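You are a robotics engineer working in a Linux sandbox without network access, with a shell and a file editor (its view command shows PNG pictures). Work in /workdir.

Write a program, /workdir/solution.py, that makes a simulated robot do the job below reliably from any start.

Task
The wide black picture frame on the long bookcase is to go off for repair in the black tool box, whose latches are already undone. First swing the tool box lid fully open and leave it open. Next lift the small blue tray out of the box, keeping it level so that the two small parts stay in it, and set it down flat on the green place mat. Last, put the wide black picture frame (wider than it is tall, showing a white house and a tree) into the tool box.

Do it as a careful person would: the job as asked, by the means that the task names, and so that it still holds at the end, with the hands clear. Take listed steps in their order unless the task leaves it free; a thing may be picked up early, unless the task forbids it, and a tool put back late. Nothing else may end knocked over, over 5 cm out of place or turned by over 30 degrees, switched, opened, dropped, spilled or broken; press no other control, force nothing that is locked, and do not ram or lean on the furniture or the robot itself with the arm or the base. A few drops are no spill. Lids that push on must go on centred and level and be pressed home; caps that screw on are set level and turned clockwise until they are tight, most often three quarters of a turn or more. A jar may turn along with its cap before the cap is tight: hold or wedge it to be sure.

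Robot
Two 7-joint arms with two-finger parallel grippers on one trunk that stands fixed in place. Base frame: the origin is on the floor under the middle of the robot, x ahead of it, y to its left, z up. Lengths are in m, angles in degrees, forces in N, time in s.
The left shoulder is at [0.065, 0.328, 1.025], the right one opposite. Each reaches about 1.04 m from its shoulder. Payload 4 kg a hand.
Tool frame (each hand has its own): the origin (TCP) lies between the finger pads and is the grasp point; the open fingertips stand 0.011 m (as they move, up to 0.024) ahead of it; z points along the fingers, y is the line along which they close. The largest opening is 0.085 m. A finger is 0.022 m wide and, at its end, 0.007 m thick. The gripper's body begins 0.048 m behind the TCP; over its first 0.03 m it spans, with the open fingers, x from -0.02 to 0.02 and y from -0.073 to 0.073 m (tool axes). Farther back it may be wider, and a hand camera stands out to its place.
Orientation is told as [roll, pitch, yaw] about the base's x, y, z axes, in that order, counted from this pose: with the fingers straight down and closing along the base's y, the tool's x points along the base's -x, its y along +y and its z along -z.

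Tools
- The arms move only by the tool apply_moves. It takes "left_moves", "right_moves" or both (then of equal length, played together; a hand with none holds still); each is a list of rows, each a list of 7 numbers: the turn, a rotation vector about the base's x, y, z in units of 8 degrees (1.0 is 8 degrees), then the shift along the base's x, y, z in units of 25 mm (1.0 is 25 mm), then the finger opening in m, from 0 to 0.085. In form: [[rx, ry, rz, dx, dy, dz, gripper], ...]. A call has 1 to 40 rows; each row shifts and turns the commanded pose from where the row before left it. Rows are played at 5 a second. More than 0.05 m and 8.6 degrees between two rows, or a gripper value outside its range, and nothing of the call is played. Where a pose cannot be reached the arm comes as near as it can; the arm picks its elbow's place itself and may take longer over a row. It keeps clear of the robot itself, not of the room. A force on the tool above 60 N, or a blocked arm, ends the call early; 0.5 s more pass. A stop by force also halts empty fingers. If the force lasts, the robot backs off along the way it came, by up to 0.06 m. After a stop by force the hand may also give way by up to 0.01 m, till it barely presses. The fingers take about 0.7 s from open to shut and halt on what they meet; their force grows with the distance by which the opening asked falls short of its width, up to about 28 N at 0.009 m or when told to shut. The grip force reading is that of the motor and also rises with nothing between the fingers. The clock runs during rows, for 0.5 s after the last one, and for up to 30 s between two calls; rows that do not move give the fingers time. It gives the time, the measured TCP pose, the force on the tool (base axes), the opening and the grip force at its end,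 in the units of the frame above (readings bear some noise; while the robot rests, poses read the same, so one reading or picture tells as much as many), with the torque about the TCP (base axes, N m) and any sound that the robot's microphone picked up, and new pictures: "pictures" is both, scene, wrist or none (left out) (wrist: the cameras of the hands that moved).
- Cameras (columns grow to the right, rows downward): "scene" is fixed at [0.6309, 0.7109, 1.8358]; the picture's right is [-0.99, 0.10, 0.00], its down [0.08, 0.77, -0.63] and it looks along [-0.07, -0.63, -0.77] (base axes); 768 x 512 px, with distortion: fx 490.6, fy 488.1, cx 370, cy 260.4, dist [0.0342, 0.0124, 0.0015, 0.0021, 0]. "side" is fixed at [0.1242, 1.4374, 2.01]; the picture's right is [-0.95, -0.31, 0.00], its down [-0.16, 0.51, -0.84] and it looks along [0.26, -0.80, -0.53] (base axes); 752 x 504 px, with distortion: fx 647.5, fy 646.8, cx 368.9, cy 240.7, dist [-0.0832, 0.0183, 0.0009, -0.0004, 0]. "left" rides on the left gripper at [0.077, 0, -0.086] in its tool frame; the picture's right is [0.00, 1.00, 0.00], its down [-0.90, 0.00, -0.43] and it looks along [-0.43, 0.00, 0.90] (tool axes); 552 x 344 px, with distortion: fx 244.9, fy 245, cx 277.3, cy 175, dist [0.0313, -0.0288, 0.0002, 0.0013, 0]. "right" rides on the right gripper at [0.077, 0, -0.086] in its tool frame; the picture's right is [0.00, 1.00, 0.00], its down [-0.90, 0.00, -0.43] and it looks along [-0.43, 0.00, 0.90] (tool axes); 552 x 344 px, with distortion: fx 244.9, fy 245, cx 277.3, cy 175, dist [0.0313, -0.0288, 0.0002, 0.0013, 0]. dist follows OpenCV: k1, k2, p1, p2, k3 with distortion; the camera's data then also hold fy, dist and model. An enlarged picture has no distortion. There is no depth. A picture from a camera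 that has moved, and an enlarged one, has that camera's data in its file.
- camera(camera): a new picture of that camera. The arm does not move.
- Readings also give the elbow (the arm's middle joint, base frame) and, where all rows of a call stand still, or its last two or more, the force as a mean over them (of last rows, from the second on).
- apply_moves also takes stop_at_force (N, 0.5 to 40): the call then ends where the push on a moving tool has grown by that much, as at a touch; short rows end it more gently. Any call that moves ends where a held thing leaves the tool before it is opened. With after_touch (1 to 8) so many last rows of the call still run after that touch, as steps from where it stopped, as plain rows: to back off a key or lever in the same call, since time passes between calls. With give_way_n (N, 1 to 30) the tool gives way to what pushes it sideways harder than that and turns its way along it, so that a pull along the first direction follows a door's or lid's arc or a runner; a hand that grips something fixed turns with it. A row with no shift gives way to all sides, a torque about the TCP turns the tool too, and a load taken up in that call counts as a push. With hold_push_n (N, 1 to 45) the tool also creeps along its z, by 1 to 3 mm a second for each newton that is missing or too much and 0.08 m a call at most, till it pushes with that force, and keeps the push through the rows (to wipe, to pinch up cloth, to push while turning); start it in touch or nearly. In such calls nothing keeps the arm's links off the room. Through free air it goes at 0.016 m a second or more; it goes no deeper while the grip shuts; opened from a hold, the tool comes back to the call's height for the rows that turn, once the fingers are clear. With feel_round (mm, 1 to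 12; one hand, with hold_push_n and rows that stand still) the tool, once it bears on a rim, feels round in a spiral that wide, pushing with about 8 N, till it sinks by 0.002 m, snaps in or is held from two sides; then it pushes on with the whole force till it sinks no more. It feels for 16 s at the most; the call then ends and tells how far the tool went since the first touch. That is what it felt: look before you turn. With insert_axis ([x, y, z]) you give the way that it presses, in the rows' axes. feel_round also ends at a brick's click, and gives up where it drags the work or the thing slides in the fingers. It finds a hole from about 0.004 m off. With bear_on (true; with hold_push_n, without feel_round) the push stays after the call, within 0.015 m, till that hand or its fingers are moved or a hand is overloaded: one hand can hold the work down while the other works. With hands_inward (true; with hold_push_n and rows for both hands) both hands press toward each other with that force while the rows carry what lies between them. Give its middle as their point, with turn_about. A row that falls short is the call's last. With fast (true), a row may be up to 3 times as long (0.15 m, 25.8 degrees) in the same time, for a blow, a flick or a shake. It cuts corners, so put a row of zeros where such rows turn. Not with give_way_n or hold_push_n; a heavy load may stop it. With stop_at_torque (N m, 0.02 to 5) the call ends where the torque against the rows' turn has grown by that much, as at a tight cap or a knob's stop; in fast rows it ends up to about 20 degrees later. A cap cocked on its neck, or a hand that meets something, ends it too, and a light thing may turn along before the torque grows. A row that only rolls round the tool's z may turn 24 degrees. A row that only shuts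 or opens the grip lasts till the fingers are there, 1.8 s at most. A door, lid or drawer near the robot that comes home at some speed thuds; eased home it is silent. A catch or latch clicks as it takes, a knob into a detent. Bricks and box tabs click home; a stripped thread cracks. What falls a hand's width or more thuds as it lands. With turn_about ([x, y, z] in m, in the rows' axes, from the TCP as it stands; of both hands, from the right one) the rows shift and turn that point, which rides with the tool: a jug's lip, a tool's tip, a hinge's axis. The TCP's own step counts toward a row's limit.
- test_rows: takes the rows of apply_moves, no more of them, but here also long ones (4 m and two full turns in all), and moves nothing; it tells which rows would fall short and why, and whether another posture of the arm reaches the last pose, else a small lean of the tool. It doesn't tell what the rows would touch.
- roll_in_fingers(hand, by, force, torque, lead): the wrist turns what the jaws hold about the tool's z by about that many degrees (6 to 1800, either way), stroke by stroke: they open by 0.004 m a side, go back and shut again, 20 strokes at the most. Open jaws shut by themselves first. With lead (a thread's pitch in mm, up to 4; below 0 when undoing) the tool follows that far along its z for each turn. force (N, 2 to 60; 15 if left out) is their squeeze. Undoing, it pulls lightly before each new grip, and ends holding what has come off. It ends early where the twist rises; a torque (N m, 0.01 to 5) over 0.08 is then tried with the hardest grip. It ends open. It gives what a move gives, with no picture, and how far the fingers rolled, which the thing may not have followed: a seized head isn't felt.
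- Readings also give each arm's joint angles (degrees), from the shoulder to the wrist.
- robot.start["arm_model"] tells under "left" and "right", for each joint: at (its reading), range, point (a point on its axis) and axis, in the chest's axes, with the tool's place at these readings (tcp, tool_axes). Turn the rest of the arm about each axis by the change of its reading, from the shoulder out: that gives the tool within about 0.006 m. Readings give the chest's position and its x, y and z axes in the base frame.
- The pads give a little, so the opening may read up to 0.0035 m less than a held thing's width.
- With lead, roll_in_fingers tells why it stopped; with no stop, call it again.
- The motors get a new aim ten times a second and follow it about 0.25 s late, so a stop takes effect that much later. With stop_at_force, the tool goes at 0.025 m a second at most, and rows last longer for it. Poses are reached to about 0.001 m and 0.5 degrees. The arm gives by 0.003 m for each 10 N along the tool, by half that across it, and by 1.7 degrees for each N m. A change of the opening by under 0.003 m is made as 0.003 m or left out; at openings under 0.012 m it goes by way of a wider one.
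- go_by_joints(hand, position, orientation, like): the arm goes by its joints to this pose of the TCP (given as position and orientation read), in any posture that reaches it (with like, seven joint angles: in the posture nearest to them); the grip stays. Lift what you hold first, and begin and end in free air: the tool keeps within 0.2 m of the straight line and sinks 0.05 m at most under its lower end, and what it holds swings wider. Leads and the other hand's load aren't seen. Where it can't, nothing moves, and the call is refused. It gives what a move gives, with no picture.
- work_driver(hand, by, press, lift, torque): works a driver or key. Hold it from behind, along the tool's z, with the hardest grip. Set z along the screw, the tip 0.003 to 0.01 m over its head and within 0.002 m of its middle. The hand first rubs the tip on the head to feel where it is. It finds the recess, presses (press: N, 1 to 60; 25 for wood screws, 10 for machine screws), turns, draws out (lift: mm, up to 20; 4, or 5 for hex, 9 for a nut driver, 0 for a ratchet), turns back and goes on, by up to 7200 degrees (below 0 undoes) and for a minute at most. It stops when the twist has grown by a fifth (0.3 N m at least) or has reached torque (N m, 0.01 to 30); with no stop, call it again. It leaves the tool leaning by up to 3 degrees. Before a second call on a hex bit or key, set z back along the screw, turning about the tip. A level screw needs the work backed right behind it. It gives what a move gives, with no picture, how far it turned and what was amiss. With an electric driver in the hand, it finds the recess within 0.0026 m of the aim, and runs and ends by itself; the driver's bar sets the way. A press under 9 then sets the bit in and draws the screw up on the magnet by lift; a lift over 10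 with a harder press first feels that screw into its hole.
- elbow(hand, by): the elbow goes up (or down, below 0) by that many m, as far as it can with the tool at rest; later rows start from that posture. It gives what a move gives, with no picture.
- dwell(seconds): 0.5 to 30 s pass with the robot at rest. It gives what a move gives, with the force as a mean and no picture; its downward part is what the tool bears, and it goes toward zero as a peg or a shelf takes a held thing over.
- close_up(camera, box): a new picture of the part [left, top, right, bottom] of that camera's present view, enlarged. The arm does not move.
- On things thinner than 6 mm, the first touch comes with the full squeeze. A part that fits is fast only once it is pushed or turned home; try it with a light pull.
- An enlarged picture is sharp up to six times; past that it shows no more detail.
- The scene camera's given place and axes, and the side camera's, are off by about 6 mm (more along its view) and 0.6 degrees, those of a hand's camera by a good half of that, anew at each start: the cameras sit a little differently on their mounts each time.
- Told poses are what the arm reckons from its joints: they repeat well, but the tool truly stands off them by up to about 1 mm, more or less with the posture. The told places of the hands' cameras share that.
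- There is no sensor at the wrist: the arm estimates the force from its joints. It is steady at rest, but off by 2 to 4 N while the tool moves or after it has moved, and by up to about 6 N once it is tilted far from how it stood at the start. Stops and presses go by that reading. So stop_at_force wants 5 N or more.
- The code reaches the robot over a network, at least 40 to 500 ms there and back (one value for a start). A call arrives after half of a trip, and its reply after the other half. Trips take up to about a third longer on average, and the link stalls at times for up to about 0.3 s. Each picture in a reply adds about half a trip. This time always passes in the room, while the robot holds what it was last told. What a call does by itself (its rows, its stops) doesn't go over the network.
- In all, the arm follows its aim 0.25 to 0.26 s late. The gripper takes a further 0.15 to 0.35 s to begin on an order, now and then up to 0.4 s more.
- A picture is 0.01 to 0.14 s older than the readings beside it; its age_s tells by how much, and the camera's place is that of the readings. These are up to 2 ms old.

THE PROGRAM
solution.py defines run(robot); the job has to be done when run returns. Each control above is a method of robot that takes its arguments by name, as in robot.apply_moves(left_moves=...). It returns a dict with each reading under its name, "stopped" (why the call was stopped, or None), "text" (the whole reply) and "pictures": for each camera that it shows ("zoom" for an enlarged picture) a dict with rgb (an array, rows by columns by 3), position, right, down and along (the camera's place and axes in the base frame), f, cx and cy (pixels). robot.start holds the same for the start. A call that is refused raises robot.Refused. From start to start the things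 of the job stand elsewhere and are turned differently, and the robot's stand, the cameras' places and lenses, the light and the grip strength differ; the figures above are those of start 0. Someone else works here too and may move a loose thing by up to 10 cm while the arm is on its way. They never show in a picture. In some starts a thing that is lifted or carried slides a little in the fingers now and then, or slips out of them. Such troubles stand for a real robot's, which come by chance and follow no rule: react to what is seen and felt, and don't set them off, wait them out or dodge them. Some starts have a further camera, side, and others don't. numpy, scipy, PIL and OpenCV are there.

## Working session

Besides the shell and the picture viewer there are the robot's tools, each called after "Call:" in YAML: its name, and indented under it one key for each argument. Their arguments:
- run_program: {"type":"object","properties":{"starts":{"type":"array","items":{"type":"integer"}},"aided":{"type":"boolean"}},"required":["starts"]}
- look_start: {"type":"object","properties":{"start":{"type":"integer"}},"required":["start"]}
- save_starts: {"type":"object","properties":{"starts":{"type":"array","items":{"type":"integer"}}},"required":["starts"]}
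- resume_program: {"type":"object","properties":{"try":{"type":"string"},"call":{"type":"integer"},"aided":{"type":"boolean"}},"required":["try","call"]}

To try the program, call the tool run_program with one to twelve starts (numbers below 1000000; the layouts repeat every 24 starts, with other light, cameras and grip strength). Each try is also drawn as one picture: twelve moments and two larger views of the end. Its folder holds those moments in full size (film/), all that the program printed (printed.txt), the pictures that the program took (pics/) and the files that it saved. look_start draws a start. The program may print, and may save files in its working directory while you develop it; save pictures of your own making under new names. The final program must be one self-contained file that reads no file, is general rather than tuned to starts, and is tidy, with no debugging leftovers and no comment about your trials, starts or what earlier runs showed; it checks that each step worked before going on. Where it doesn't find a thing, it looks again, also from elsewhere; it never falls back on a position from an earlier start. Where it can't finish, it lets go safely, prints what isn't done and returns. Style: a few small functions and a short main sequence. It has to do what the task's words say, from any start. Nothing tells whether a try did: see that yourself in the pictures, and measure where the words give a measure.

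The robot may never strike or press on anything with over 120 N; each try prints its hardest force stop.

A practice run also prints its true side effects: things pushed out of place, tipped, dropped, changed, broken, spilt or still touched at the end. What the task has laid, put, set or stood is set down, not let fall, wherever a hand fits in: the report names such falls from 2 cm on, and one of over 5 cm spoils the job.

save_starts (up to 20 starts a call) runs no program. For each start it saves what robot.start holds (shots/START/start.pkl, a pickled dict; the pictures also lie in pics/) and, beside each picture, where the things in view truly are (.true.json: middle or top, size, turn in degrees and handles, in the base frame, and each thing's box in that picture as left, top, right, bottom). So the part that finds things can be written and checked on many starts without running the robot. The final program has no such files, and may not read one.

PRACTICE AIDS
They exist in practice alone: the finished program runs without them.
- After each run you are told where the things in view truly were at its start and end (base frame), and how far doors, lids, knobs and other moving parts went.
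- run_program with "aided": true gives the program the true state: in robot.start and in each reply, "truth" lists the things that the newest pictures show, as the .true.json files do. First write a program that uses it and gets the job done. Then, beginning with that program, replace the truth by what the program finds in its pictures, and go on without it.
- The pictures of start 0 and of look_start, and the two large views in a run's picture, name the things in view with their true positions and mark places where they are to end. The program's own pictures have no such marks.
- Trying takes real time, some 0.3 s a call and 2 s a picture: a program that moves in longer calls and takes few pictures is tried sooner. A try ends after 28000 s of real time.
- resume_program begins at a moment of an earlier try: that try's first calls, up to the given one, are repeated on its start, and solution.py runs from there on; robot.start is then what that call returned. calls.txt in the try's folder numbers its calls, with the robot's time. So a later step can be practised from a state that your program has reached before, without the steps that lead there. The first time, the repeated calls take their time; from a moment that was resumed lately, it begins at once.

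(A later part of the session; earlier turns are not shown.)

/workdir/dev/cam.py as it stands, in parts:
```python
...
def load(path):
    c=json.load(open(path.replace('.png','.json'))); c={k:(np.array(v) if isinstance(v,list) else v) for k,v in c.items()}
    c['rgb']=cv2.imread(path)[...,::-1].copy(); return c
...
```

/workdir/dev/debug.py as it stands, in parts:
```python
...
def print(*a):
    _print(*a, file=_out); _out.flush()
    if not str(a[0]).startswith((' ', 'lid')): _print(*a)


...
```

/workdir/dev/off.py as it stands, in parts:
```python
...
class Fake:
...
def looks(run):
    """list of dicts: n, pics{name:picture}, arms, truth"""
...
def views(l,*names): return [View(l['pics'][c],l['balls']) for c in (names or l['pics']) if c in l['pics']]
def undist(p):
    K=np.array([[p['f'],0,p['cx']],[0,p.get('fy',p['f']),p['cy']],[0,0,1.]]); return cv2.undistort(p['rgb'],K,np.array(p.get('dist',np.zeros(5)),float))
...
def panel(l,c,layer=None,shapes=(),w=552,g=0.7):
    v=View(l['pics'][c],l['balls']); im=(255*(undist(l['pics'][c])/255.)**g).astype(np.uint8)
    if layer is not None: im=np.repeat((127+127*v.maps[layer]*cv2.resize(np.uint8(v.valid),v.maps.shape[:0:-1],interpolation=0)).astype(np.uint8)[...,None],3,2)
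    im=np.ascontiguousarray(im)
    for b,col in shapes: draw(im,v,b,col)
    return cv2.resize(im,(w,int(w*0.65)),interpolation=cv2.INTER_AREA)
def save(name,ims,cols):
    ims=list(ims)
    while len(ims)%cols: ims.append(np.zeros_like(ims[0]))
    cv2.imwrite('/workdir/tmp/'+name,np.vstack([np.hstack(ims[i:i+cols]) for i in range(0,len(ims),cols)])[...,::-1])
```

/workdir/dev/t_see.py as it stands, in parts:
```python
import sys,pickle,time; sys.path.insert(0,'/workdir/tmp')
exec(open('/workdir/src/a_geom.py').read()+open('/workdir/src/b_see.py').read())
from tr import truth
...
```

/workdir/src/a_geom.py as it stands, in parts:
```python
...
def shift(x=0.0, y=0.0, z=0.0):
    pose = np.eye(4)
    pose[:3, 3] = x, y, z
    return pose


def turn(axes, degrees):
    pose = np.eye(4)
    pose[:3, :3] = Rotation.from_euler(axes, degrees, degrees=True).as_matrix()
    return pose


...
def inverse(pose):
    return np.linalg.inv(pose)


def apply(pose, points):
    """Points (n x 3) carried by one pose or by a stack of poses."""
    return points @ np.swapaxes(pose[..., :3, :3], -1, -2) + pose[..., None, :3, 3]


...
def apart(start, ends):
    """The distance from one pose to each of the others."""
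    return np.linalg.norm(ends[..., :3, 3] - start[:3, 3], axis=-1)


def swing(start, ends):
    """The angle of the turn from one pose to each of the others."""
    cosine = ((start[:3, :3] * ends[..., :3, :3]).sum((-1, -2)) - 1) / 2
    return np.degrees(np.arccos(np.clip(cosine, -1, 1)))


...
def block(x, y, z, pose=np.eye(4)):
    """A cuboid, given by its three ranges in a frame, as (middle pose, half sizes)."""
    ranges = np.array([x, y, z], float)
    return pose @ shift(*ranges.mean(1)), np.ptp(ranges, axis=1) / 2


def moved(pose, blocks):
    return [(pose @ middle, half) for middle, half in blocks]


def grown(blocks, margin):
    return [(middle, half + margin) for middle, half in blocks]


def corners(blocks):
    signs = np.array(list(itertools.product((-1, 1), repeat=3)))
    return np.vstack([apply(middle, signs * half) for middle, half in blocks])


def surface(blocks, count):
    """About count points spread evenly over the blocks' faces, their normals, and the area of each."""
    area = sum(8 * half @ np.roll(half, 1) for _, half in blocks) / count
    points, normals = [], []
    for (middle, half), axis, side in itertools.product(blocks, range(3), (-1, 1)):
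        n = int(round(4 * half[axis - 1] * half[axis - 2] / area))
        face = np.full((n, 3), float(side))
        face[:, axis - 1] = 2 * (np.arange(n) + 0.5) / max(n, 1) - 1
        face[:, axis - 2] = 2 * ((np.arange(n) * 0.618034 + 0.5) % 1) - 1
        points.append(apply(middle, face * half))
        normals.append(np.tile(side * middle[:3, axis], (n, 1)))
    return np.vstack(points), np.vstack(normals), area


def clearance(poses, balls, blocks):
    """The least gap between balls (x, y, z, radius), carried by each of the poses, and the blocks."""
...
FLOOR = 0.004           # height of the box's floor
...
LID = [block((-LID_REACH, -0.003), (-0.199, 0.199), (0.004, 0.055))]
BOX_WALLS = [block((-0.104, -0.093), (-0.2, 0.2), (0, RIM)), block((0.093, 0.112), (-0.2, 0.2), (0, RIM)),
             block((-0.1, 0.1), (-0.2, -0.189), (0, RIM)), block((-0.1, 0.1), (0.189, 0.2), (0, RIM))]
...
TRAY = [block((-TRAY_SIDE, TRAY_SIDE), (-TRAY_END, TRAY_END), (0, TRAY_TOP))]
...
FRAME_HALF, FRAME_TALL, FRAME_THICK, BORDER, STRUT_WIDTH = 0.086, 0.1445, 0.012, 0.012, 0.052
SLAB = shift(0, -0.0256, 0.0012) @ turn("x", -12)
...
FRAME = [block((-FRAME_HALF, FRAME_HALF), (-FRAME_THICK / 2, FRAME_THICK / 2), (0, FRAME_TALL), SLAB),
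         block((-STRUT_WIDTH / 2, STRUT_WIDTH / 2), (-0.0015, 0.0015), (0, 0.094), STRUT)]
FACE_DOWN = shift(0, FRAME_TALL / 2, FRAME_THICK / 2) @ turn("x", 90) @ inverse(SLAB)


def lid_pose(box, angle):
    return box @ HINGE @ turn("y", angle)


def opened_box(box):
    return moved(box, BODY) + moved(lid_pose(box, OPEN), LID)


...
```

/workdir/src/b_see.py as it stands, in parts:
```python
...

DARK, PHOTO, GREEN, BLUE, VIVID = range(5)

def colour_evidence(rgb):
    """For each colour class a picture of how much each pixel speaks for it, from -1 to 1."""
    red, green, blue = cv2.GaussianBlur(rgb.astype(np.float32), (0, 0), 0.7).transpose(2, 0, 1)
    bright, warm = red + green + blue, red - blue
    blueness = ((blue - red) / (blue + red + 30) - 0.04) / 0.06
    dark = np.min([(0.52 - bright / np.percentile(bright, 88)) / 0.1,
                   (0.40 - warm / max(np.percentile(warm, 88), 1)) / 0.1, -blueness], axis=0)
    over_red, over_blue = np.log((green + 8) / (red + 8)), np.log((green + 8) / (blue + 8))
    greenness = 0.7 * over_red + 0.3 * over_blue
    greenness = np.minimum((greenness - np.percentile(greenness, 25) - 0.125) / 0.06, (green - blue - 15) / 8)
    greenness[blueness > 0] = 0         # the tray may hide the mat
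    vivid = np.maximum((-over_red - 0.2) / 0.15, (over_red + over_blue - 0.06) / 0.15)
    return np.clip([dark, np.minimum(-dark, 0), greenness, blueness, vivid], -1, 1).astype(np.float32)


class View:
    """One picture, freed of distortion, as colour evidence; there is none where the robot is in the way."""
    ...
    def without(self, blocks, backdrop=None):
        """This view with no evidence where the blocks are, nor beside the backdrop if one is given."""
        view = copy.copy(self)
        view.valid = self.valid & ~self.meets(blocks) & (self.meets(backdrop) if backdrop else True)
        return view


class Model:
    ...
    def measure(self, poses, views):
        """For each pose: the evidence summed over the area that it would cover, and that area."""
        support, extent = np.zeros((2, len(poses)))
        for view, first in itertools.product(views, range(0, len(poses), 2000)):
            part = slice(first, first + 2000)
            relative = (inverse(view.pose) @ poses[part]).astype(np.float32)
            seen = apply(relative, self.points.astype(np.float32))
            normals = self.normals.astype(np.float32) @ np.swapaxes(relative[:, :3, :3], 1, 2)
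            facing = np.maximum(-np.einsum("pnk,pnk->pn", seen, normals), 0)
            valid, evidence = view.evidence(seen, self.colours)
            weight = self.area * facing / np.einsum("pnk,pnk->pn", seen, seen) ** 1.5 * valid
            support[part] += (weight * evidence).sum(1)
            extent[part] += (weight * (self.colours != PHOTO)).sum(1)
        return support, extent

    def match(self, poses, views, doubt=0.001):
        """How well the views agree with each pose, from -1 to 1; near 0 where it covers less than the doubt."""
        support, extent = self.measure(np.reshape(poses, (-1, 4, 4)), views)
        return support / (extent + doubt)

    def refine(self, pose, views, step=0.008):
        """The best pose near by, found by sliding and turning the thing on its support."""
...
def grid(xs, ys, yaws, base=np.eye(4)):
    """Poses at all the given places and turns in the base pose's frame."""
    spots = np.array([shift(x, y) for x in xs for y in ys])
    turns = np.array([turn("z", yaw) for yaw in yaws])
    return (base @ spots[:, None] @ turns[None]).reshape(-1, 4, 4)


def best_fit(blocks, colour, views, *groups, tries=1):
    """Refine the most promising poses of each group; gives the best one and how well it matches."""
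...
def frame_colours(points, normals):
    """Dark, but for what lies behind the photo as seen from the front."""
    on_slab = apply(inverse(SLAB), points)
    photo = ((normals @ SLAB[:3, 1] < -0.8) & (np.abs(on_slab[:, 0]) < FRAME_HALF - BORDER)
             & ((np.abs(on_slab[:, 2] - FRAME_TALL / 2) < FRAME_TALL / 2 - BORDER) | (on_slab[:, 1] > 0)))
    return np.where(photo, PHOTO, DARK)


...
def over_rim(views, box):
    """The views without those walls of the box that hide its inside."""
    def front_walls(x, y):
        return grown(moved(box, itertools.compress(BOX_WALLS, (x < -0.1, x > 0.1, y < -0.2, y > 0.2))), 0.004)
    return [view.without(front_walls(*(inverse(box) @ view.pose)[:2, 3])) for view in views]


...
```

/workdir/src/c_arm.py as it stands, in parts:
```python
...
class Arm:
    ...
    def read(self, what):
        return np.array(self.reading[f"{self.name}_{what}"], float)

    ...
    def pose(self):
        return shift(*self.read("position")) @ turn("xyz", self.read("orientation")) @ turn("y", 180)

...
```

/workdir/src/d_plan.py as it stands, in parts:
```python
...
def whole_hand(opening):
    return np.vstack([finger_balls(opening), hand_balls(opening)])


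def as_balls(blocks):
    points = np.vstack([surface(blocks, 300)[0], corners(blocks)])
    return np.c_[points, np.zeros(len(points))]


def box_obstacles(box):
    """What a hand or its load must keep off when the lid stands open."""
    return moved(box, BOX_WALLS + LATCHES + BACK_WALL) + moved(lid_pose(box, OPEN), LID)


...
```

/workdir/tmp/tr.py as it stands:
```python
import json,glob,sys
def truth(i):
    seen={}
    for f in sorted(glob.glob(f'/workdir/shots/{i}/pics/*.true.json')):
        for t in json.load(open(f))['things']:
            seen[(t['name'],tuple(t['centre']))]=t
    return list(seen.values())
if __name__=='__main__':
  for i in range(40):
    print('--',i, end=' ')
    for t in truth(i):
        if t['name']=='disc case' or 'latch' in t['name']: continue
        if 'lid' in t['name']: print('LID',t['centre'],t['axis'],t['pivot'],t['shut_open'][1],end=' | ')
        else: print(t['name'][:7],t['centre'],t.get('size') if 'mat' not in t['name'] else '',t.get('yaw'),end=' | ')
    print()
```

View /workdir/runs/023_start125/film.png

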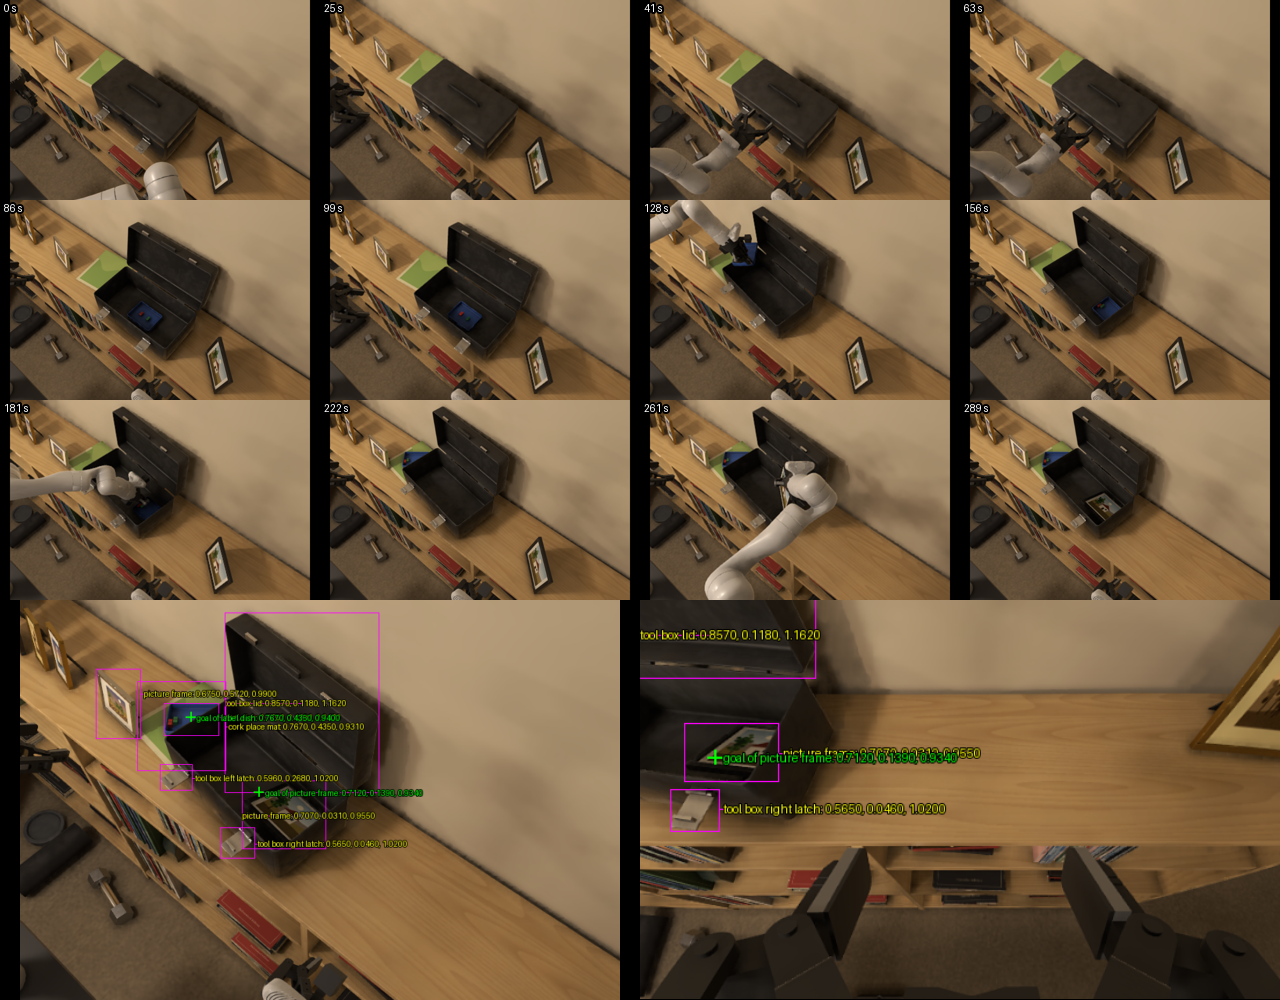

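```bash
cd /workdir && cat dev/t_plan.py; cat > tmp/k7.py <<'E'
exec(open('/workdir/dev/off.py').read())
ims=[]; D=[]
for run in sorted(glob.glob('/workdir/runs/023_*')):
    L=looks(run); l=L[-1]; t=l['T']['frame_t']; b=l['T']['box']
    print(run[-3:],(inverse(b)@np.r_[t['centre'],1])[:3]*1000,t['yaw'],t['tilt'])
    a=[a for a in l['arms'] if a.pose[2,3]<1.23][0]
    ims.append(panel(l,a.name,None,[],g=0.6,w=450)); D.append((run,a.name,L[-3:]))
save('k7.png',ims,4); pickle.dump(D,open('/workdir/tmp/k7.pkl','wb'))
R=pickle.load(open('/workdir/runs/023_start125/log.pkl','rb'))
l=[l for l in looks('/workdir/runs/023_start125') if l['n']==71][0]; T=l['T']
a=Arm(Fake(R[0][2]),'left'); a.reading=R[73][2]; P=a.pose; rel=inverse(P)@T['tray']
for row in R[74][1]['left_moves']:
    Q=shift(*(P[:3,3]+np.array(row[3:6])*.025)); Q[:3,:3]=Rotation.from_rotvec(np.array(row[:3])*8,degrees=True).as_matrix()@P[:3,:3]; P=Q
    print((P[:3,3]*1000).round(),*['%s %.0f'%(n,1000*clearance(p,bl,o)) for n,p,bl,o in (('tray-lid',P@rel,as_balls(TRAY),moved(lid_pose(T['box'],100),LID)),('tray-walls',P@rel,as_balls(TRAY),moved(T['box'],BOX_WALLS)),('hand',P,whole_hand(0.004),box_obstacles(T['box'])))])
E
python3 tmp/k7.py
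```

```text
import sys; sys.path.insert(0,'/workdir/tmp'); sys.path.insert(0,'/workdir/dev')
from off import *
from tr import truth
def setpose(a,P):
    a.reading=dict(a.reading); a.reading[a.name+'_position']=P[:3,3]; a.reading[a.name+'_orientation']=Rotation.from_matrix((P@turn('y',180))[:3,:3]).as_euler('xyz',degrees=True)
def desc(P):
    z=P[:3,2]; return 'p%s t%.0f az%.0f'%((P[:3,3]*100).round().astype(int),np.degrees(np.arccos(-z[2])),heading(z))
def scene(i):
    s=pickle.load(open(f'/workdir/shots/{i}/start.pkl','rb')); T=true_poses(truth(i)); arms=[Arm(Fake(s),h) for h in HANDS]
    return T,(lambda p:min(arms,key=lambda a:np.linalg.norm(a.shoulder-p[:3,3])))
def first(g):
    p=next(g,None); return p and p.way
if __name__=='__main__':
  for i in map(int,sys.argv[1:]):
    T,nearest=scene(i); box=T['box']; t=time.time()
    a=nearest(box); setpose(a,a.ready(box)); p=first(lid_plans(a,box)); print(i,'lid',a.name[0],p and 't%.0f'%np.degrees(np.arccos(-p[1][2,2])),end=' ')
    tray=box@shift(z=FLOOR); a=nearest(between(box,T['mat'],0.3)); setpose(a,a.ready(box))
    p=first(tray_plans(a,box,tray,[shift(y=0.02),shift(y=-0.02)],T['mat'])); print('| tray',p and 't%.0f'%np.degrees(np.arccos(-p[1][2,2])),p and '%.2f sl%.0f'%(a.strain(np.array(p)).max(),1000*apart(p[2],p[3])),end=' ')
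    a=nearest(T['frame']); setpose(a,a.ready(T['frame']))
    p=first(frame_plans(a,box,T['frame'])); print('| frame',((inverse(box)@T['frame'])[:2,3]*100).round(),round(heading((inverse(box)@T['frame'])[:2,0])),p and desc(p[1]),p and 'drag%.0f sl%.0f'%(1000*apart(p[1],p[2]),1000*apart(p[2],p[3])),'->',p and desc(p[-1]),p and '%.2f'%a.strain(np.array(p)).max(),'%.1fs'%(time.time()-t))
120 [ 7. -6. 20.] -179.0 102
121 [ 14.4 -55.1  78. ] 71.0 12
122 [ 25.4 -42.8  78. ] 64.0 12
123 [ 11.7 -70.9  78. ] -146.0 12
124 [  1. -43.  76.] 73.0 0
125 [  10.1 -107.5   25. ] -97.0 98
126 [ -68. -337.   86.] -35.0 90
127 [-4. 60. 90.] 4.0 90
128 [ -31.1 -286.4   74. ] 138.0 12
130 [ 25. -62.  78.] 58.0 12
131 [ -4.7 -29.1  78. ] -120.0 12
133 [  9. -12.  76.] -120.0 0
[710. -55. 978.] tray-lid 110 tray-walls 42 hand 13
[708. -55. 996.] tray-lid 97 tray-walls 42 hand 15
[ 706.  -55. 1013.] tray-lid 85 tray-walls 40 hand 22
[ 704.  -55. 1031.] tray-lid 76 tray-walls 38 hand 32
[ 702.  -55. 1048.] tray-lid 71 tray-walls 36 hand 46
[ 700.  -55. 1066.] tray-lid 69 tray-walls 34 hand 54
[ 698.  -55. 1083.] tray-lid 71 tray-walls 32 hand 57
[ 697.  -55. 1101.] tray-lid 74 tray-walls 32 hand 64
[ 695.  -55. 1118.] tray-lid 78 tray-walls 39 hand 75
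[ 697.  -38. 1118.] tray-lid 70 tray-walls 41 hand 73
[ 699.  -20. 1118.] tray-lid 62 tray-walls 42 hand 71
[ 701.   -3. 1118.] tray-lid 54 tray-walls 42 hand 69
[ 703.   14. 1118.] tray-lid 46 tray-walls 36 hand 68
[ 705.   31. 1118.] tray-lid 39 tray-walls 31 hand 66
[ 707.   48. 1118.] tray-lid 31 tray-walls 26 hand 64
[ 709.   65. 1118.] tray-lid 23 tray-walls 26 hand 63
[ 712.   83. 1118.] tray-lid 16 tray-walls 26 hand 61
[ 714.  100. 1118.] tray-lid 9 tray-walls 26 hand 60
[ 716.  117. 1118.] tray-lid 9 tray-walls 25 hand 58
[ 718.  134. 1118.] tray-lid 10 tray-walls 25 hand 57
[ 720.  151. 1118.] tray-lid 12 tray-walls 25 hand 56
[ 722.  168. 1118.] tray-lid 16 tray-walls 25 hand 45
[ 724.  186. 1118.] tray-lid 20 tray-walls 25 hand 37
[ 726.  203. 1117.] tray-lid 27 tray-walls 25 hand 36
[ 728.  220. 1117.] tray-lid 36 tray-walls 25 hand 36
[ 731.  237. 1117.] tray-lid 44 tray-walls 28 hand 40
[ 733.  254. 1117.] tray-lid 54 tray-walls 37 hand 50
[ 735.  271. 1117.] tray-lid 65 tray-walls 51 hand 61
```

View /workdir/tmp/k7.png

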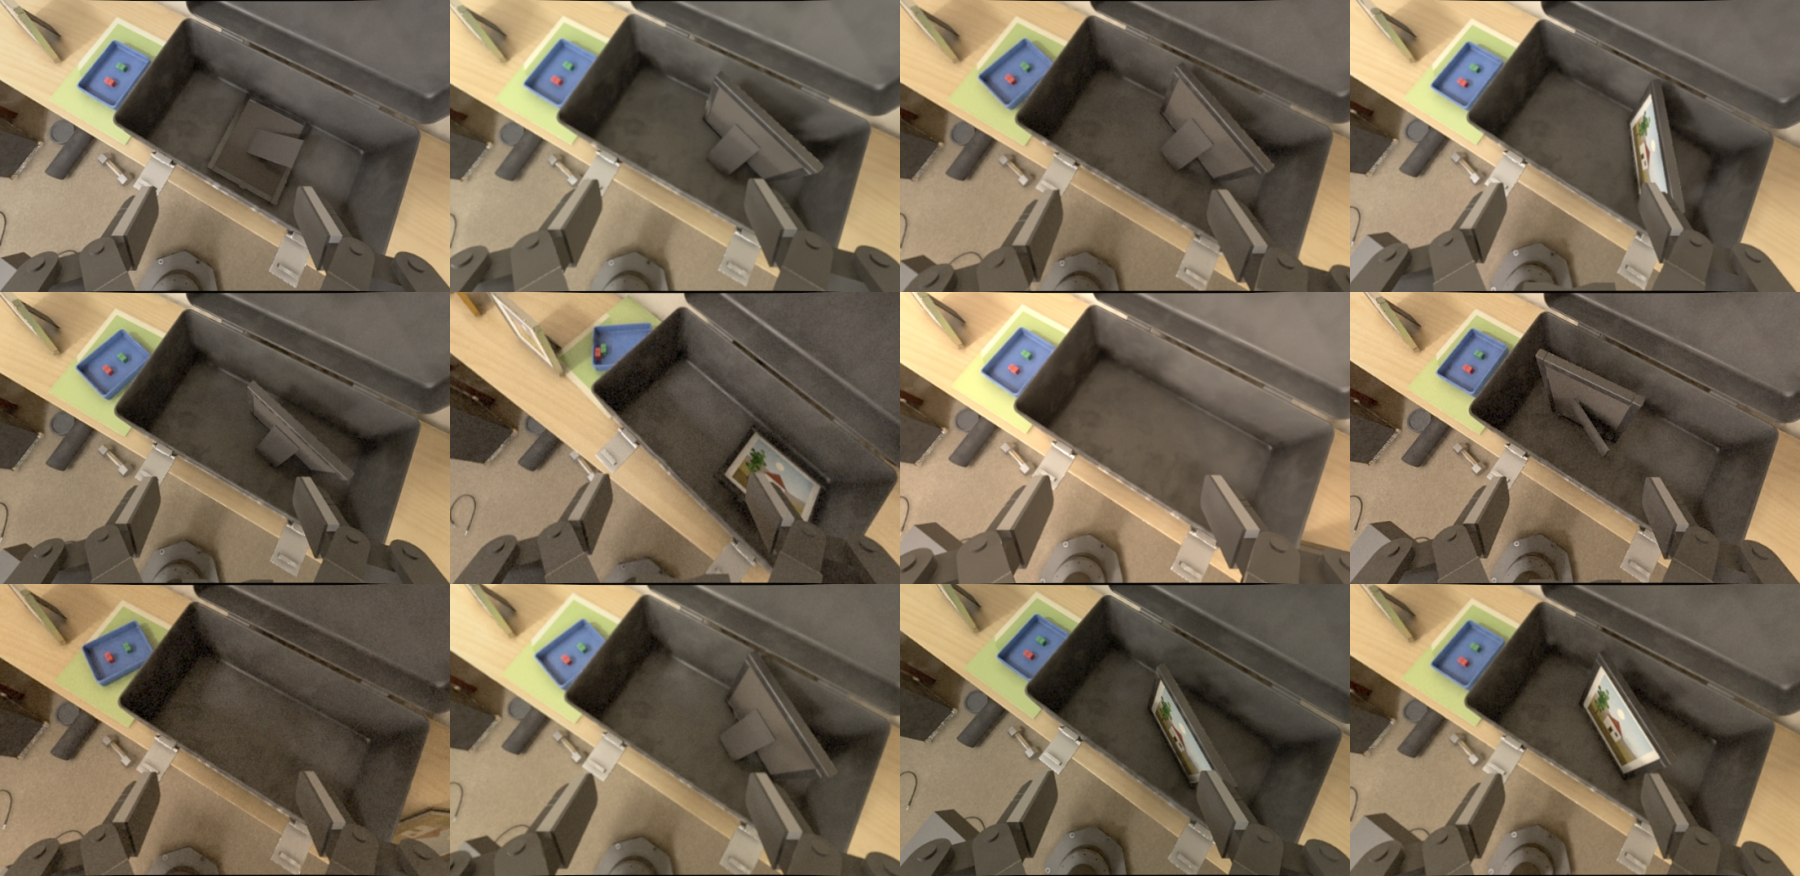

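```bash
cd /workdir && cat > tmp/k8.py <<'E'
exec(open('/workdir/dev/off.py').read())
D=pickle.load(open('/workdir/tmp/k7.pkl','rb'))
ims=[]
for run,arm,L in D:
    l=L[-1]
    if run[-3:] in ('126','128'): continue
    rgb=undist(l['pics'][arm]); v=View(l['pics'][arm],l['balls'])
    r,g,b=cv2.GaussianBlur(rgb.astype(np.float32),(0,0),1.5).transpose(2,0,1)
    dark=v.maps[DARK]>0.5
    ch=np.log((r+8)/(g+8)); ch-=np.median(ch[dark])
    br=np.log(r+g+b+24); loc=br-cv2.medianBlur(np.uint8(br*36),41)/36
    cut=lambda im:im[30:280,120:540]
    ims+=[cut((255*(rgb/255.)**0.6).astype(np.uint8))]+[cut(np.repeat(np.clip(127+127*m,0,255).astype(np.uint8)[...,None],3,2)) for m in (ch/0.08-0.3,loc/0.2-0.3)]
save('k8.png',[cv2.resize(i,(315,188),interpolation=cv2.INTER_AREA) for i in ims],6)
E
python3 tmp/k8.py
```

```text
(no output)
```

View /workdir/tmp/k8.png

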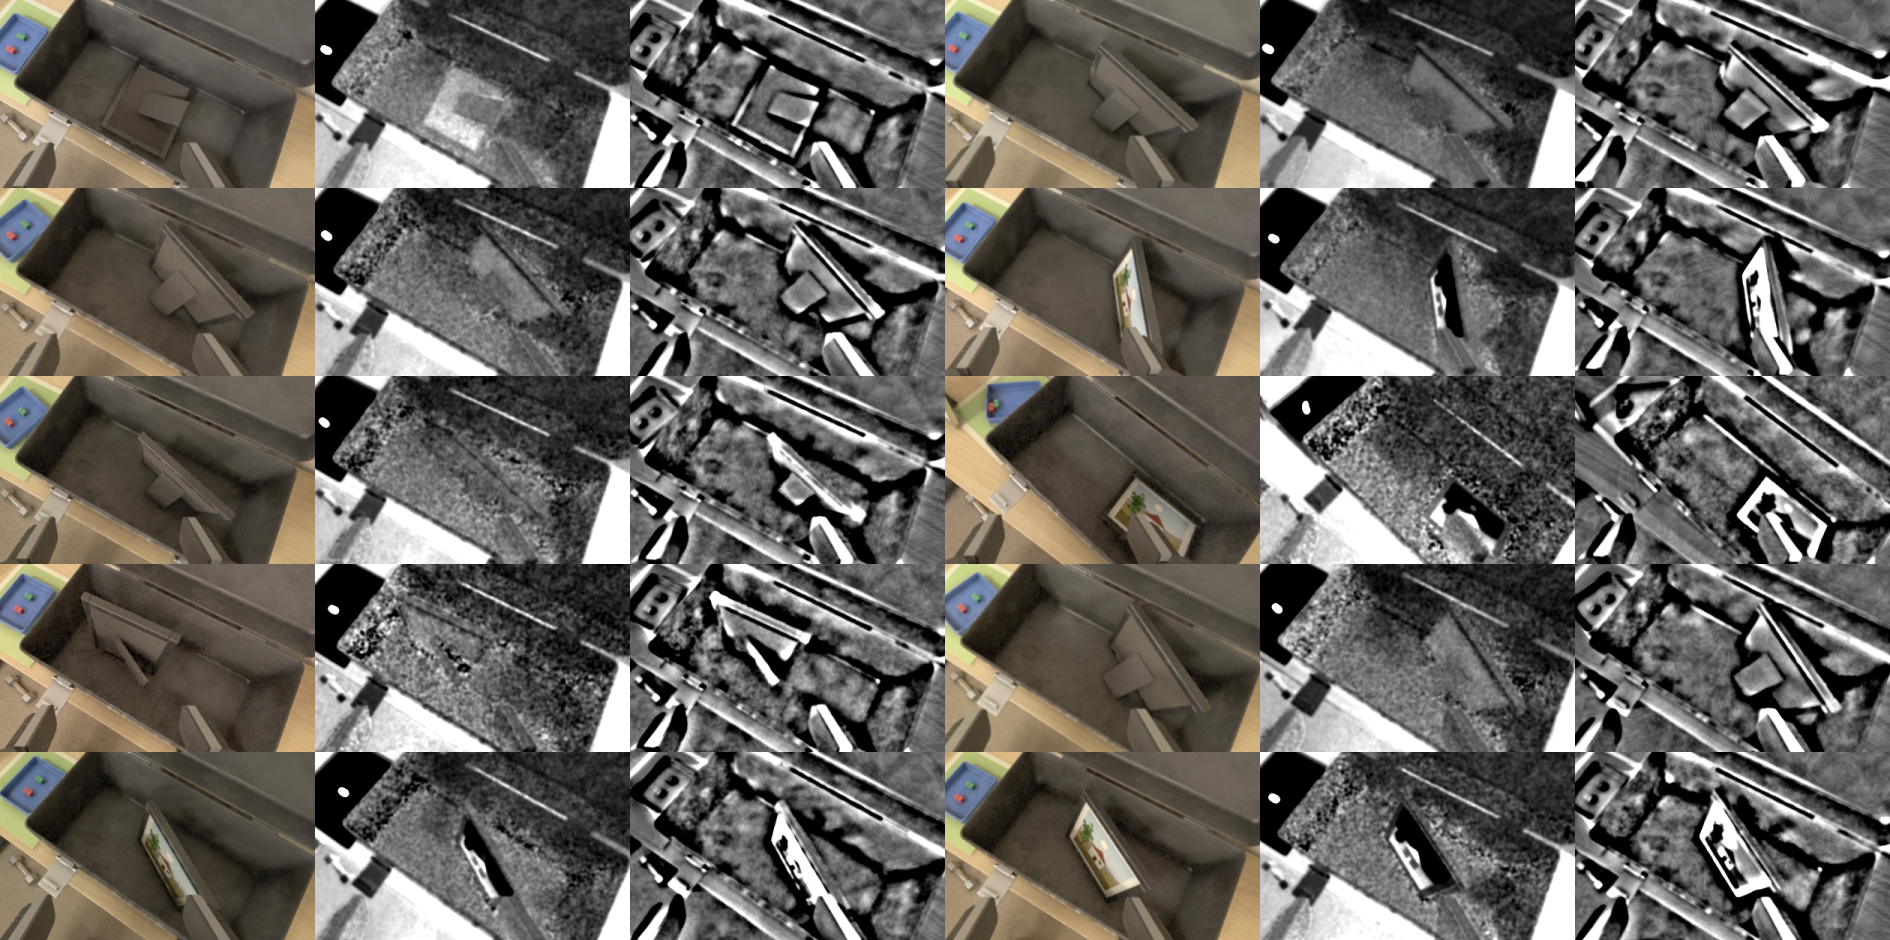

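```bash
cd /workdir && cat > tmp/k9.py <<'E'
exec(open('/workdir/dev/off.py').read())
D=pickle.load(open('/workdir/tmp/k7.pkl','rb'))
_ce=colour_evidence
EDGES=5
SIG,LO,SC=[float(x) for x in sys.argv[1:4]]
def colour_evidence(rgb):
    m=_ce(rgb)
    slope=np.hypot(*np.gradient(np.log(cv2.GaussianBlur(rgb.sum(2,dtype=np.float32),(0,0),SIG)+30)))
    e=(slope/np.median(slope[m[DARK]>0])-LO)/SC
    return np.concatenate([m,np.clip(e,-1,1)[None].astype(np.float32)])
def outline(blocks,count):
    step=sum(8*half.sum() for _,half in blocks)/count
    points,normals=[],[]
    for (middle,half),axis,signs in itertools.product(blocks,range(3),itertools.product((-1,1),repeat=2)):
        n=int(2*half[axis]/step); out=np.insert(np.array(signs,float),axis,0)
        line=np.tile(out,(n,1)); line[:,axis]=2*(np.arange(n)+0.5)/max(n,1)-1
        points.append(apply(middle,line*half)); normals.append(np.tile(middle[:3,:3]@out/2**.5,(n,1)))
    return np.vstack(points),np.vstack(normals),step*0.01
_surf=surface
class Model(Model):
    def __init__(s,blocks,colour,count):
        s.points,s.normals,s.area=(outline if colour==EDGES else surface)(blocks,count)
        s.colours=np.full(len(s.points),colour)
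ON_EDGE=inverse(SLAB)
SIDES=[shift(z=FRAME_HALF)@turn('y',a)@shift(z=-FRAME_TALL/2)@inverse(SLAB) for a in (90,-90)]
POST=[np.eye(4),ON_EDGE,*SIDES,FACE_DOWN]
ims=[]
for run,arm,L in D:
    box=L[-1]['T']['box']; t=L[-1]['T']['frame_t']
    vs=[views(l,arm)[0] for l in L[-2:]]
    vs=[v.without(grown(moved(box,BOX_WALLS),0)[:0]) for v in over_rim(vs,box)]
    t0=time.time()
    spots=grid(np.arange(-0.06,0.061,0.008),np.arange(-0.15,0.151,0.008),range(0,360,5),box@shift(z=FLOOR))
    coarse,fine=Model(FRAME,EDGES,200),Model(FRAME,EDGES,2000); res=[]
    for P in POST:
        poses=spots@P
        poses=poses[(np.abs(apply(inverse(box)@poses,corners(FRAME))[...,:2])<(0.1,0.196)).all((1,2))]
        s=coarse.measure(poses,vs)[0]; best=[]
        for _ in range(4):
            r=poses[s.argmax()]; best.append(fine.refine(r,vs,0.004)); s[(apart(r,poses)<0.02)&(swing(r,poses)<15)]=-9
        sc=fine.measure(np.array(best),vs)[0]; p=best[sc.argmax()]
        res.append((sc.max(),fine.match(p,vs)[0],p))
    k=int(np.argmax([r[0] for r in res])); p=res[k][2]
    c=apply(p,np.array([[0,0,0.072]]))[0]
    print(run[-3:],t['tilt'],'->',k,'err',(c-t['centre'])*1000,' '.join('%.0f/%.2f'%(r[0]*1000,r[1]) for r in res),'%.0fs'%(time.time()-t0))
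    ims.append(panel(L[-1],arm,EDGES,[(moved(p,FRAME),(255,0,0))],w=450))
save('k9_%s.png'%sys.argv[4],ims,4)
E
python3 tmp/k9.py 1.5 2 2 a
```

```text
120 102 -> 4 err [-3.6  1.3  0.3] 16/0.29 17/0.29 20/0.35 17/0.27 22/0.69 6s
121 12 -> 1 err [2.8 2.6 0.6] 25/0.45 37/0.65 24/0.43 25/0.40 8/0.24 7s
122 12 -> 1 err [ 5.7 -9.3  0.6] 31/0.56 36/0.67 30/0.49 27/0.46 1/0.03 7s
123 12 -> 3 err [-14.4  24.4  12. ] 33/0.66 32/0.64 40/0.64 40/0.62 15/0.56 6s
124 0 -> 1 err [-5.7  2.   2.6] 28/0.55 32/0.54 21/0.32 18/0.28 5/0.19 7s
125 98 -> 2 err [-5.  87.3 65. ] 18/0.38 21/0.42 23/0.42 21/0.38 15/0.74 6s
126 90 -> 3 err [ 43.2 475.7   4. ] 8/0.21 11/0.22 11/0.21 16/0.29 -6/-0.40 7s
127 90 -> 2 err [-4.3 -9.   0. ] 25/0.46 27/0.46 45/0.65 37/0.55 10/0.35 7s
128 12 -> 3 err [ 40.8 424.6  16. ] 9/0.18 8/0.20 10/0.21 13/0.30 -5/-0.40 7s
130 12 -> 1 err [-1.9  0.7  0.6] 25/0.53 32/0.59 27/0.47 25/0.44 4/0.14 7s
131 12 -> 2 err [-57.6 -11.7  12. ] 40/0.78 39/0.71 46/0.75 41/0.70 11/0.36 6s
133 0 -> 2 err [-57.7   3.3  14. ] 37/0.63 42/0.76 46/0.64 44/0.62 12/0.37 6s
```

View /workdir/tmp/k9_a.png

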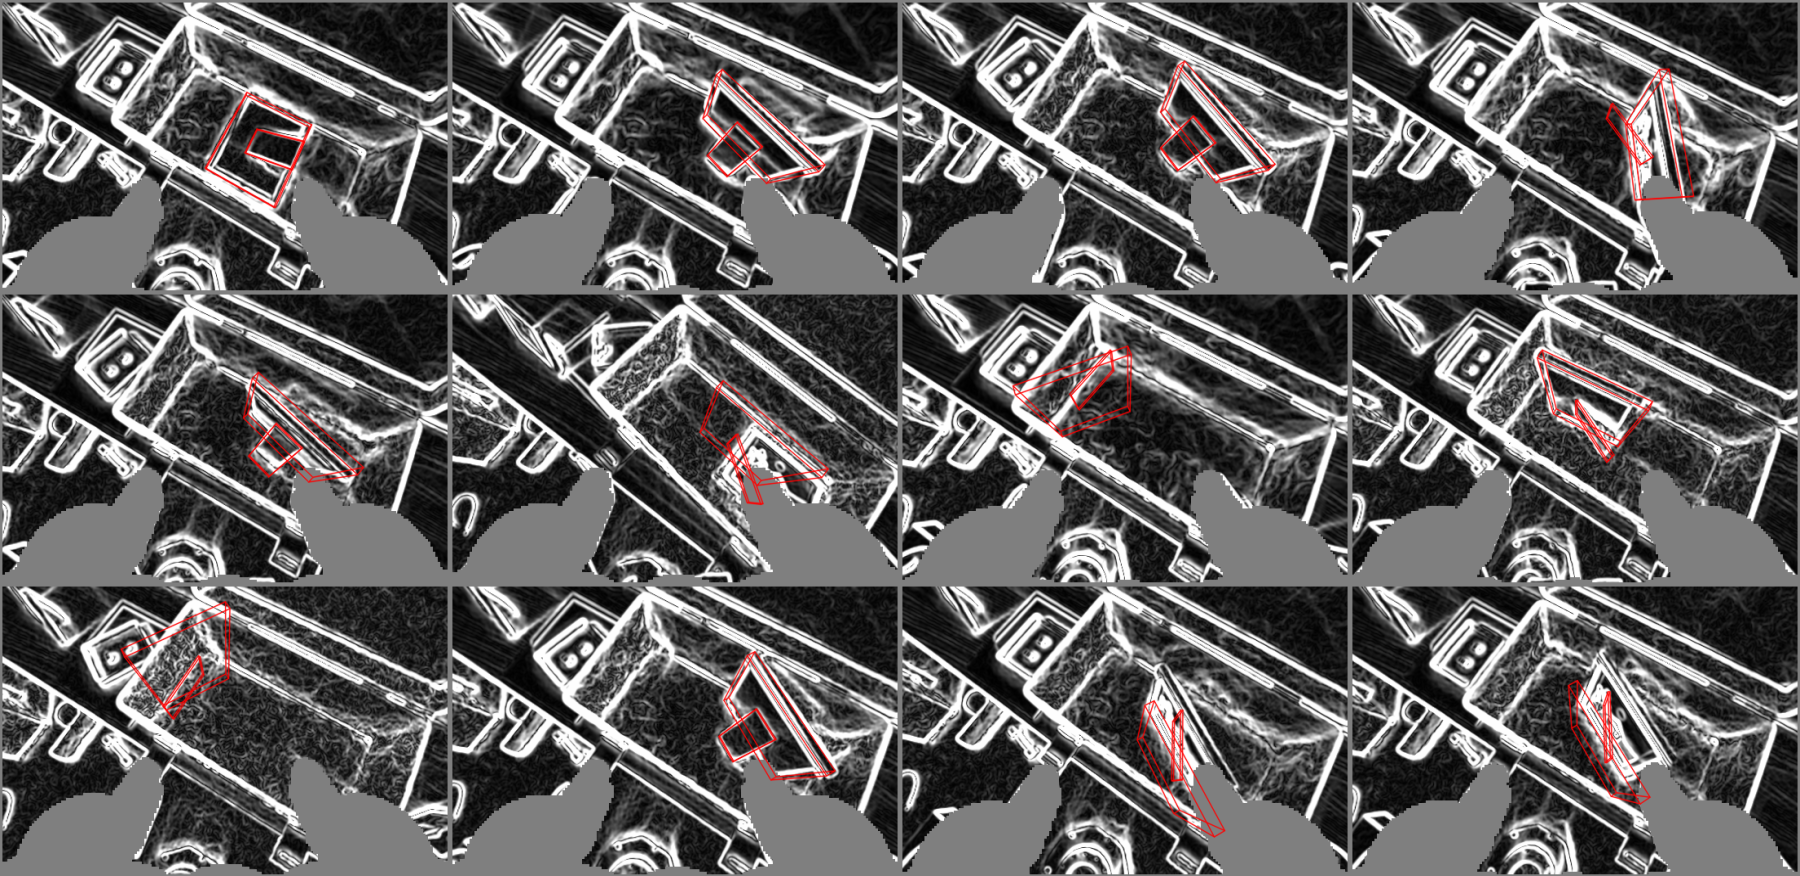

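```bash
cd /workdir && python3 - <<'E'
def sub(p,old,new,n=1):
    s=open(p).read(); assert s.count(old)>=1,(p,old); open(p,'w').write(s.replace(old,new))
A,B,C,D,E_=['src/'+x for x in ('a_geom.py','b_see.py','c_arm.py','d_plan.py','e_steps.py')]
sub(A,'''def surface(blocks, count):''','''def wires(blocks, radius):
    """The blocks' edges as thin blocks."""
    return [(middle @ shift(*half * np.insert(signs, axis, 0)), np.where(np.arange(3) == axis, half, radius))
            for middle, half in blocks for axis in range(3) for signs in itertools.product((-1, 1), repeat=2)]


def surface(blocks, count):''')
sub(A,'''FACE_DOWN = shift(0, FRAME_TALL / 2, FRAME_THICK / 2) @ turn("x", 90) @ inverse(SLAB)
''','''PHOTO = [block((BORDER - FRAME_HALF, FRAME_HALF - BORDER), (-0.005, -0.005), (BORDER, FRAME_TALL - BORDER), SLAB)]
OUTLINE = wires(FRAME, 0.0015) + PHOTO

# How the frame may come to rest: on its strut, on its bottom edge alone, on either side, or on its face.
SIDES = [FRAME[0][0] @ turn("y", angle) @ shift(z=FRAME_HALF) for angle in (90, -90)]
FACE_DOWN = shift(z=FRAME_THICK / 2) @ turn("x", 90) @ inverse(FRAME[0][0])
POSTURES = [np.eye(4), inverse(SLAB), *(shift(z=2 * FRAME_HALF) @ inverse(side) for side in SIDES), FACE_DOWN]
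''')
sub(B,"DARK, PHOTO, GREEN, BLUE, VIVID = range(5)","NOT_DARK, NOT_LIGHT, DARK, LIGHT, GREEN, BLUE, VIVID, DARK_EDGE = range(8)")
sub(B,"    return np.clip([dark, np.minimum(-dark, 0), greenness, blueness, vivid], -1, 1).astype(np.float32)",
'''    slope = np.hypot(*np.gradient(np.log(cv2.GaussianBlur(bright, (0, 0), 1.3) + 30)))
    edge = (slope / (np.median(slope[bright <= np.percentile(bright, 30)]) + 1e-4) / 2 - 1) * (dark > 0)
    evidence = [np.minimum(-dark, 0), np.minimum(dark, 0), dark, -dark, greenness, blueness, vivid, edge]
    return np.clip(evidence, -1, 1).astype(np.float32)''')
sub(B,"(self.colours != PHOTO)","(self.colours >= DARK)")
sub(B,"    return np.where(photo, PHOTO, DARK)\n",'''    return np.where(photo, NOT_DARK, DARK)


def outline_colours(points, normals):
    """In the black box the frame shows only by its edges and its photo."""
    photo = np.abs(apply(inverse(PHOTO[0][0]), points)[:, 1]) < 1e-6
    photo &= clearance(np.array([shift(*point) for point in points]), np.zeros((1, 4)), PHOTO) < 1e-6
    return np.where(photo, np.where(normals @ SLAB[:3, 1] < 0, LIGHT, NOT_LIGHT), DARK_EDGE)
''')
E
cat > tmp/k10.py <<'E'
exec(open('/workdir/dev/off.py').read())
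D=pickle.load(open('/workdir/tmp/k7.pkl','rb'))
def inside(views,box):
    return [v.without([],grown(opened_box(box),-0.006)) for v in over_rim(views,box)]
def locate_in(views,box):
    spots=grid(np.arange(-0.06,0.061,0.008),np.arange(-0.15,0.151,0.008),range(0,360,5))
    groups=[spots@P for P in POSTURES]
    groups=[box@shift(z=FLOOR)@g[(np.abs(apply(g,corners(FRAME))[...,:2])<(0.1,0.196)).all((1,2))] for g in groups]
    return best_fit(OUTLINE,outline_colours,inside(views,box),*groups,tries=4)
ims=[]
for run,arm,L in D:
    box=L[-1]['T']['box']; t=L[-1]['T']['frame_t']
    vs=[views(l,arm)[0] for l in L[-2:]]; t0=time.time()
    p,m=locate_in(vs,box)
    k=np.argmin([np.abs(P[2,:3]-p[2,:3]).sum() for P in POSTURES])
    c=apply(p,np.array([[0,0,0.072]]))[0]
    print(run[-3:],t['tilt'],'->',k,'err',(c-t['centre'])*1000,'%.2f'%m,'%.0fs'%(time.time()-t0))
    ims.append(panel(L[-1],arm,None,[(moved(p,FRAME),(255,0,0))],w=450))
save('k10_%s.png'%sys.argv[1],ims,4)
E
python3 tmp/k10.py a
```

```text
120 102 -> 4 err [-3.6  1.3  0.3] 0.31 15s
121 12 -> 1 err [0.7 3.4 0.6] 0.31 14s
122 12 -> 1 err [ 4.7 -8.7  0.6] 0.29 14s
123 12 -> 1 err [-5.8  1.4  0.6] 0.41 18s
124 0 -> 0 err [-2.5  1.2  0. ] 0.28 13s
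125 98 -> 1 err [-29.6 -36.2  53.6] 0.36 17s
126 90 -> 3 err [136.4 510.1   4. ] 0.13 16s
127 90 -> 3 err [-3.3 -4.8  0. ] 0.37 14s
128 12 -> 3 err [ 73.5 519.6  16. ] -0.07 16s
130 12 -> 1 err [ 0.8 -0.5  0.6] 0.25 8s
131 12 -> 1 err [ 2.1 -1.2  0.6] 0.28 11s
133 0 -> 0 err [-2.1  0.4  0. ] 0.46 15s
```

```bash
cd /workdir && cat > tmp/k11.py <<'E'
exec(open('/workdir/dev/off.py').read())
D=pickle.load(open('/workdir/tmp/k7.pkl','rb'))
def inside(views,box):
    return [v.without([],grown(opened_box(box),-0.006)) for v in over_rim(views,box)]
def oc(points,normals):
    p=apply(inverse(PHOTO[0][0]),points)
    return np.where((np.abs(p)<PHOTO[0][1]+1e-6).all(1),np.where(normals @ SLAB[:3, 1] < 0, LIGHT, NOT_LIGHT), DARK_EDGE)
spots=grid(np.arange(-0.06,0.061,0.01),np.arange(-0.15,0.151,0.01),range(0,360,6))
groups=[spots@P for P in POSTURES]
groups=[g[(np.abs(apply(g,corners(FRAME))[...,:2])<(0.1,0.196)).all((1,2))] for g in groups]
sets=[(run,L[-1]['T'],[views(l,arm)[0] for l in L[-2:]]) for run,arm,L in D]
r=float(sys.argv[1]); O=wires(FRAME,r)+PHOTO
for run,T,vs in sets:
    box=T['box']; t=T['frame_t']; t0=time.time()
    p,m=best_fit(O,oc,inside(vs,box),*[box@shift(z=FLOOR)@g for g in groups],tries=4)
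    k=np.argmin([np.abs(P[2,:3]-p[2,:3]).sum() for P in POSTURES])
    c=apply(p,np.array([[0,0,0.072]]))[0]
    print(run[-3:],t['tilt'],'->',k,'err',(c-t['centre'])*1000,'%.2f'%m,np.ravel(Model(O,oc,5000).measure(p[None],inside(vs,box)))*1000,'%.0fs'%(time.time()-t0))
E
(python3 tmp/k11.py 0.001 > tmp/k11a.txt &  python3 tmp/k11.py 0.002 > tmp/k11b.txt; wait); paste tmp/k11a.txt tmp/k11b.txt
```

```text
120 102 -> 4 err [-3.1  1.4  0.3] 0.32 [11.5 31.2] 12s	120 102 -> 4 err [-2.4  1.4  0.3] 0.28 [19.2 63.7] 12s
121 12 -> 1 err [1.7 3.8 0.6] 0.31 [14.6 46.4] 11s	121 12 -> 1 err [0.7 3.4 0.6] 0.30 [26.2 95. ] 11s
122 12 -> 1 err [ 5.2 -8.9  0.6] 0.29 [12.9 44.3] 11s	122 12 -> 1 err [ 4.7 -8.3  0.6] 0.26 [22.5 90.3] 11s
123 12 -> 1 err [-5.8  1.5  0.6] 0.43 [38.9 86.8] 12s	123 12 -> 1 err [-6.   1.9  0.6] 0.40 [ 48.2 122.5] 13s
124 0 -> 0 err [-2.1  1.8  0. ] 0.27 [12.6 41.7] 11s	124 0 -> 0 err [-3.   0.9  0. ] 0.25 [21.6 85.9] 11s
125 98 -> 1 err [-28.5 -36.   53.6] 0.38 [14.8 44.7] 14s	125 98 -> 1 err [-28.6 -35.8  53.6] 0.33 [15.8 59.9] 12s
126 90 -> 2 err [152.4 526.2   4. ] 0.18 [ 4.4 19.2] 13s	126 90 -> 3 err [135.9 509.2   4. ] 0.12 [ 4.6 53.3] 13s
127 90 -> 3 err [-4.4 -6.3  0. ] 0.38 [21.4 53.7] 11s	127 90 -> 3 err [-3.3 -4.4  0. ] 0.34 [ 37.4 110. ] 10s
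128 12 -> 1 err [100.6 449.7   4.6] -0.02 [-1.4 21.3] 13s	128 12 -> 3 err [130.3 460.3  16. ] 0.07 [ 2.8 42.1] 14s
130 12 -> 1 err [ 0.8 -0.4  0.6] 0.24 [ 9.4 40.6] 11s	130 12 -> 1 err [-0.2 -0.4  0.6] 0.23 [16.3 84.2] 11s
131 12 -> 1 err [ 1.1 -2.1  0.6] 0.29 [ 31.5 105.3] 13s	131 12 -> 1 err [ 1.  -2.2  0.6] 0.28 [ 40.9 144.4] 14s
133 0 -> 0 err [-1.1  0.9  0. ] 0.50 [ 79.8 156.8] 12s	133 0 -> 0 err [-1.6  0.4  0. ] 0.43 [ 88.8 200.1] 13s
```

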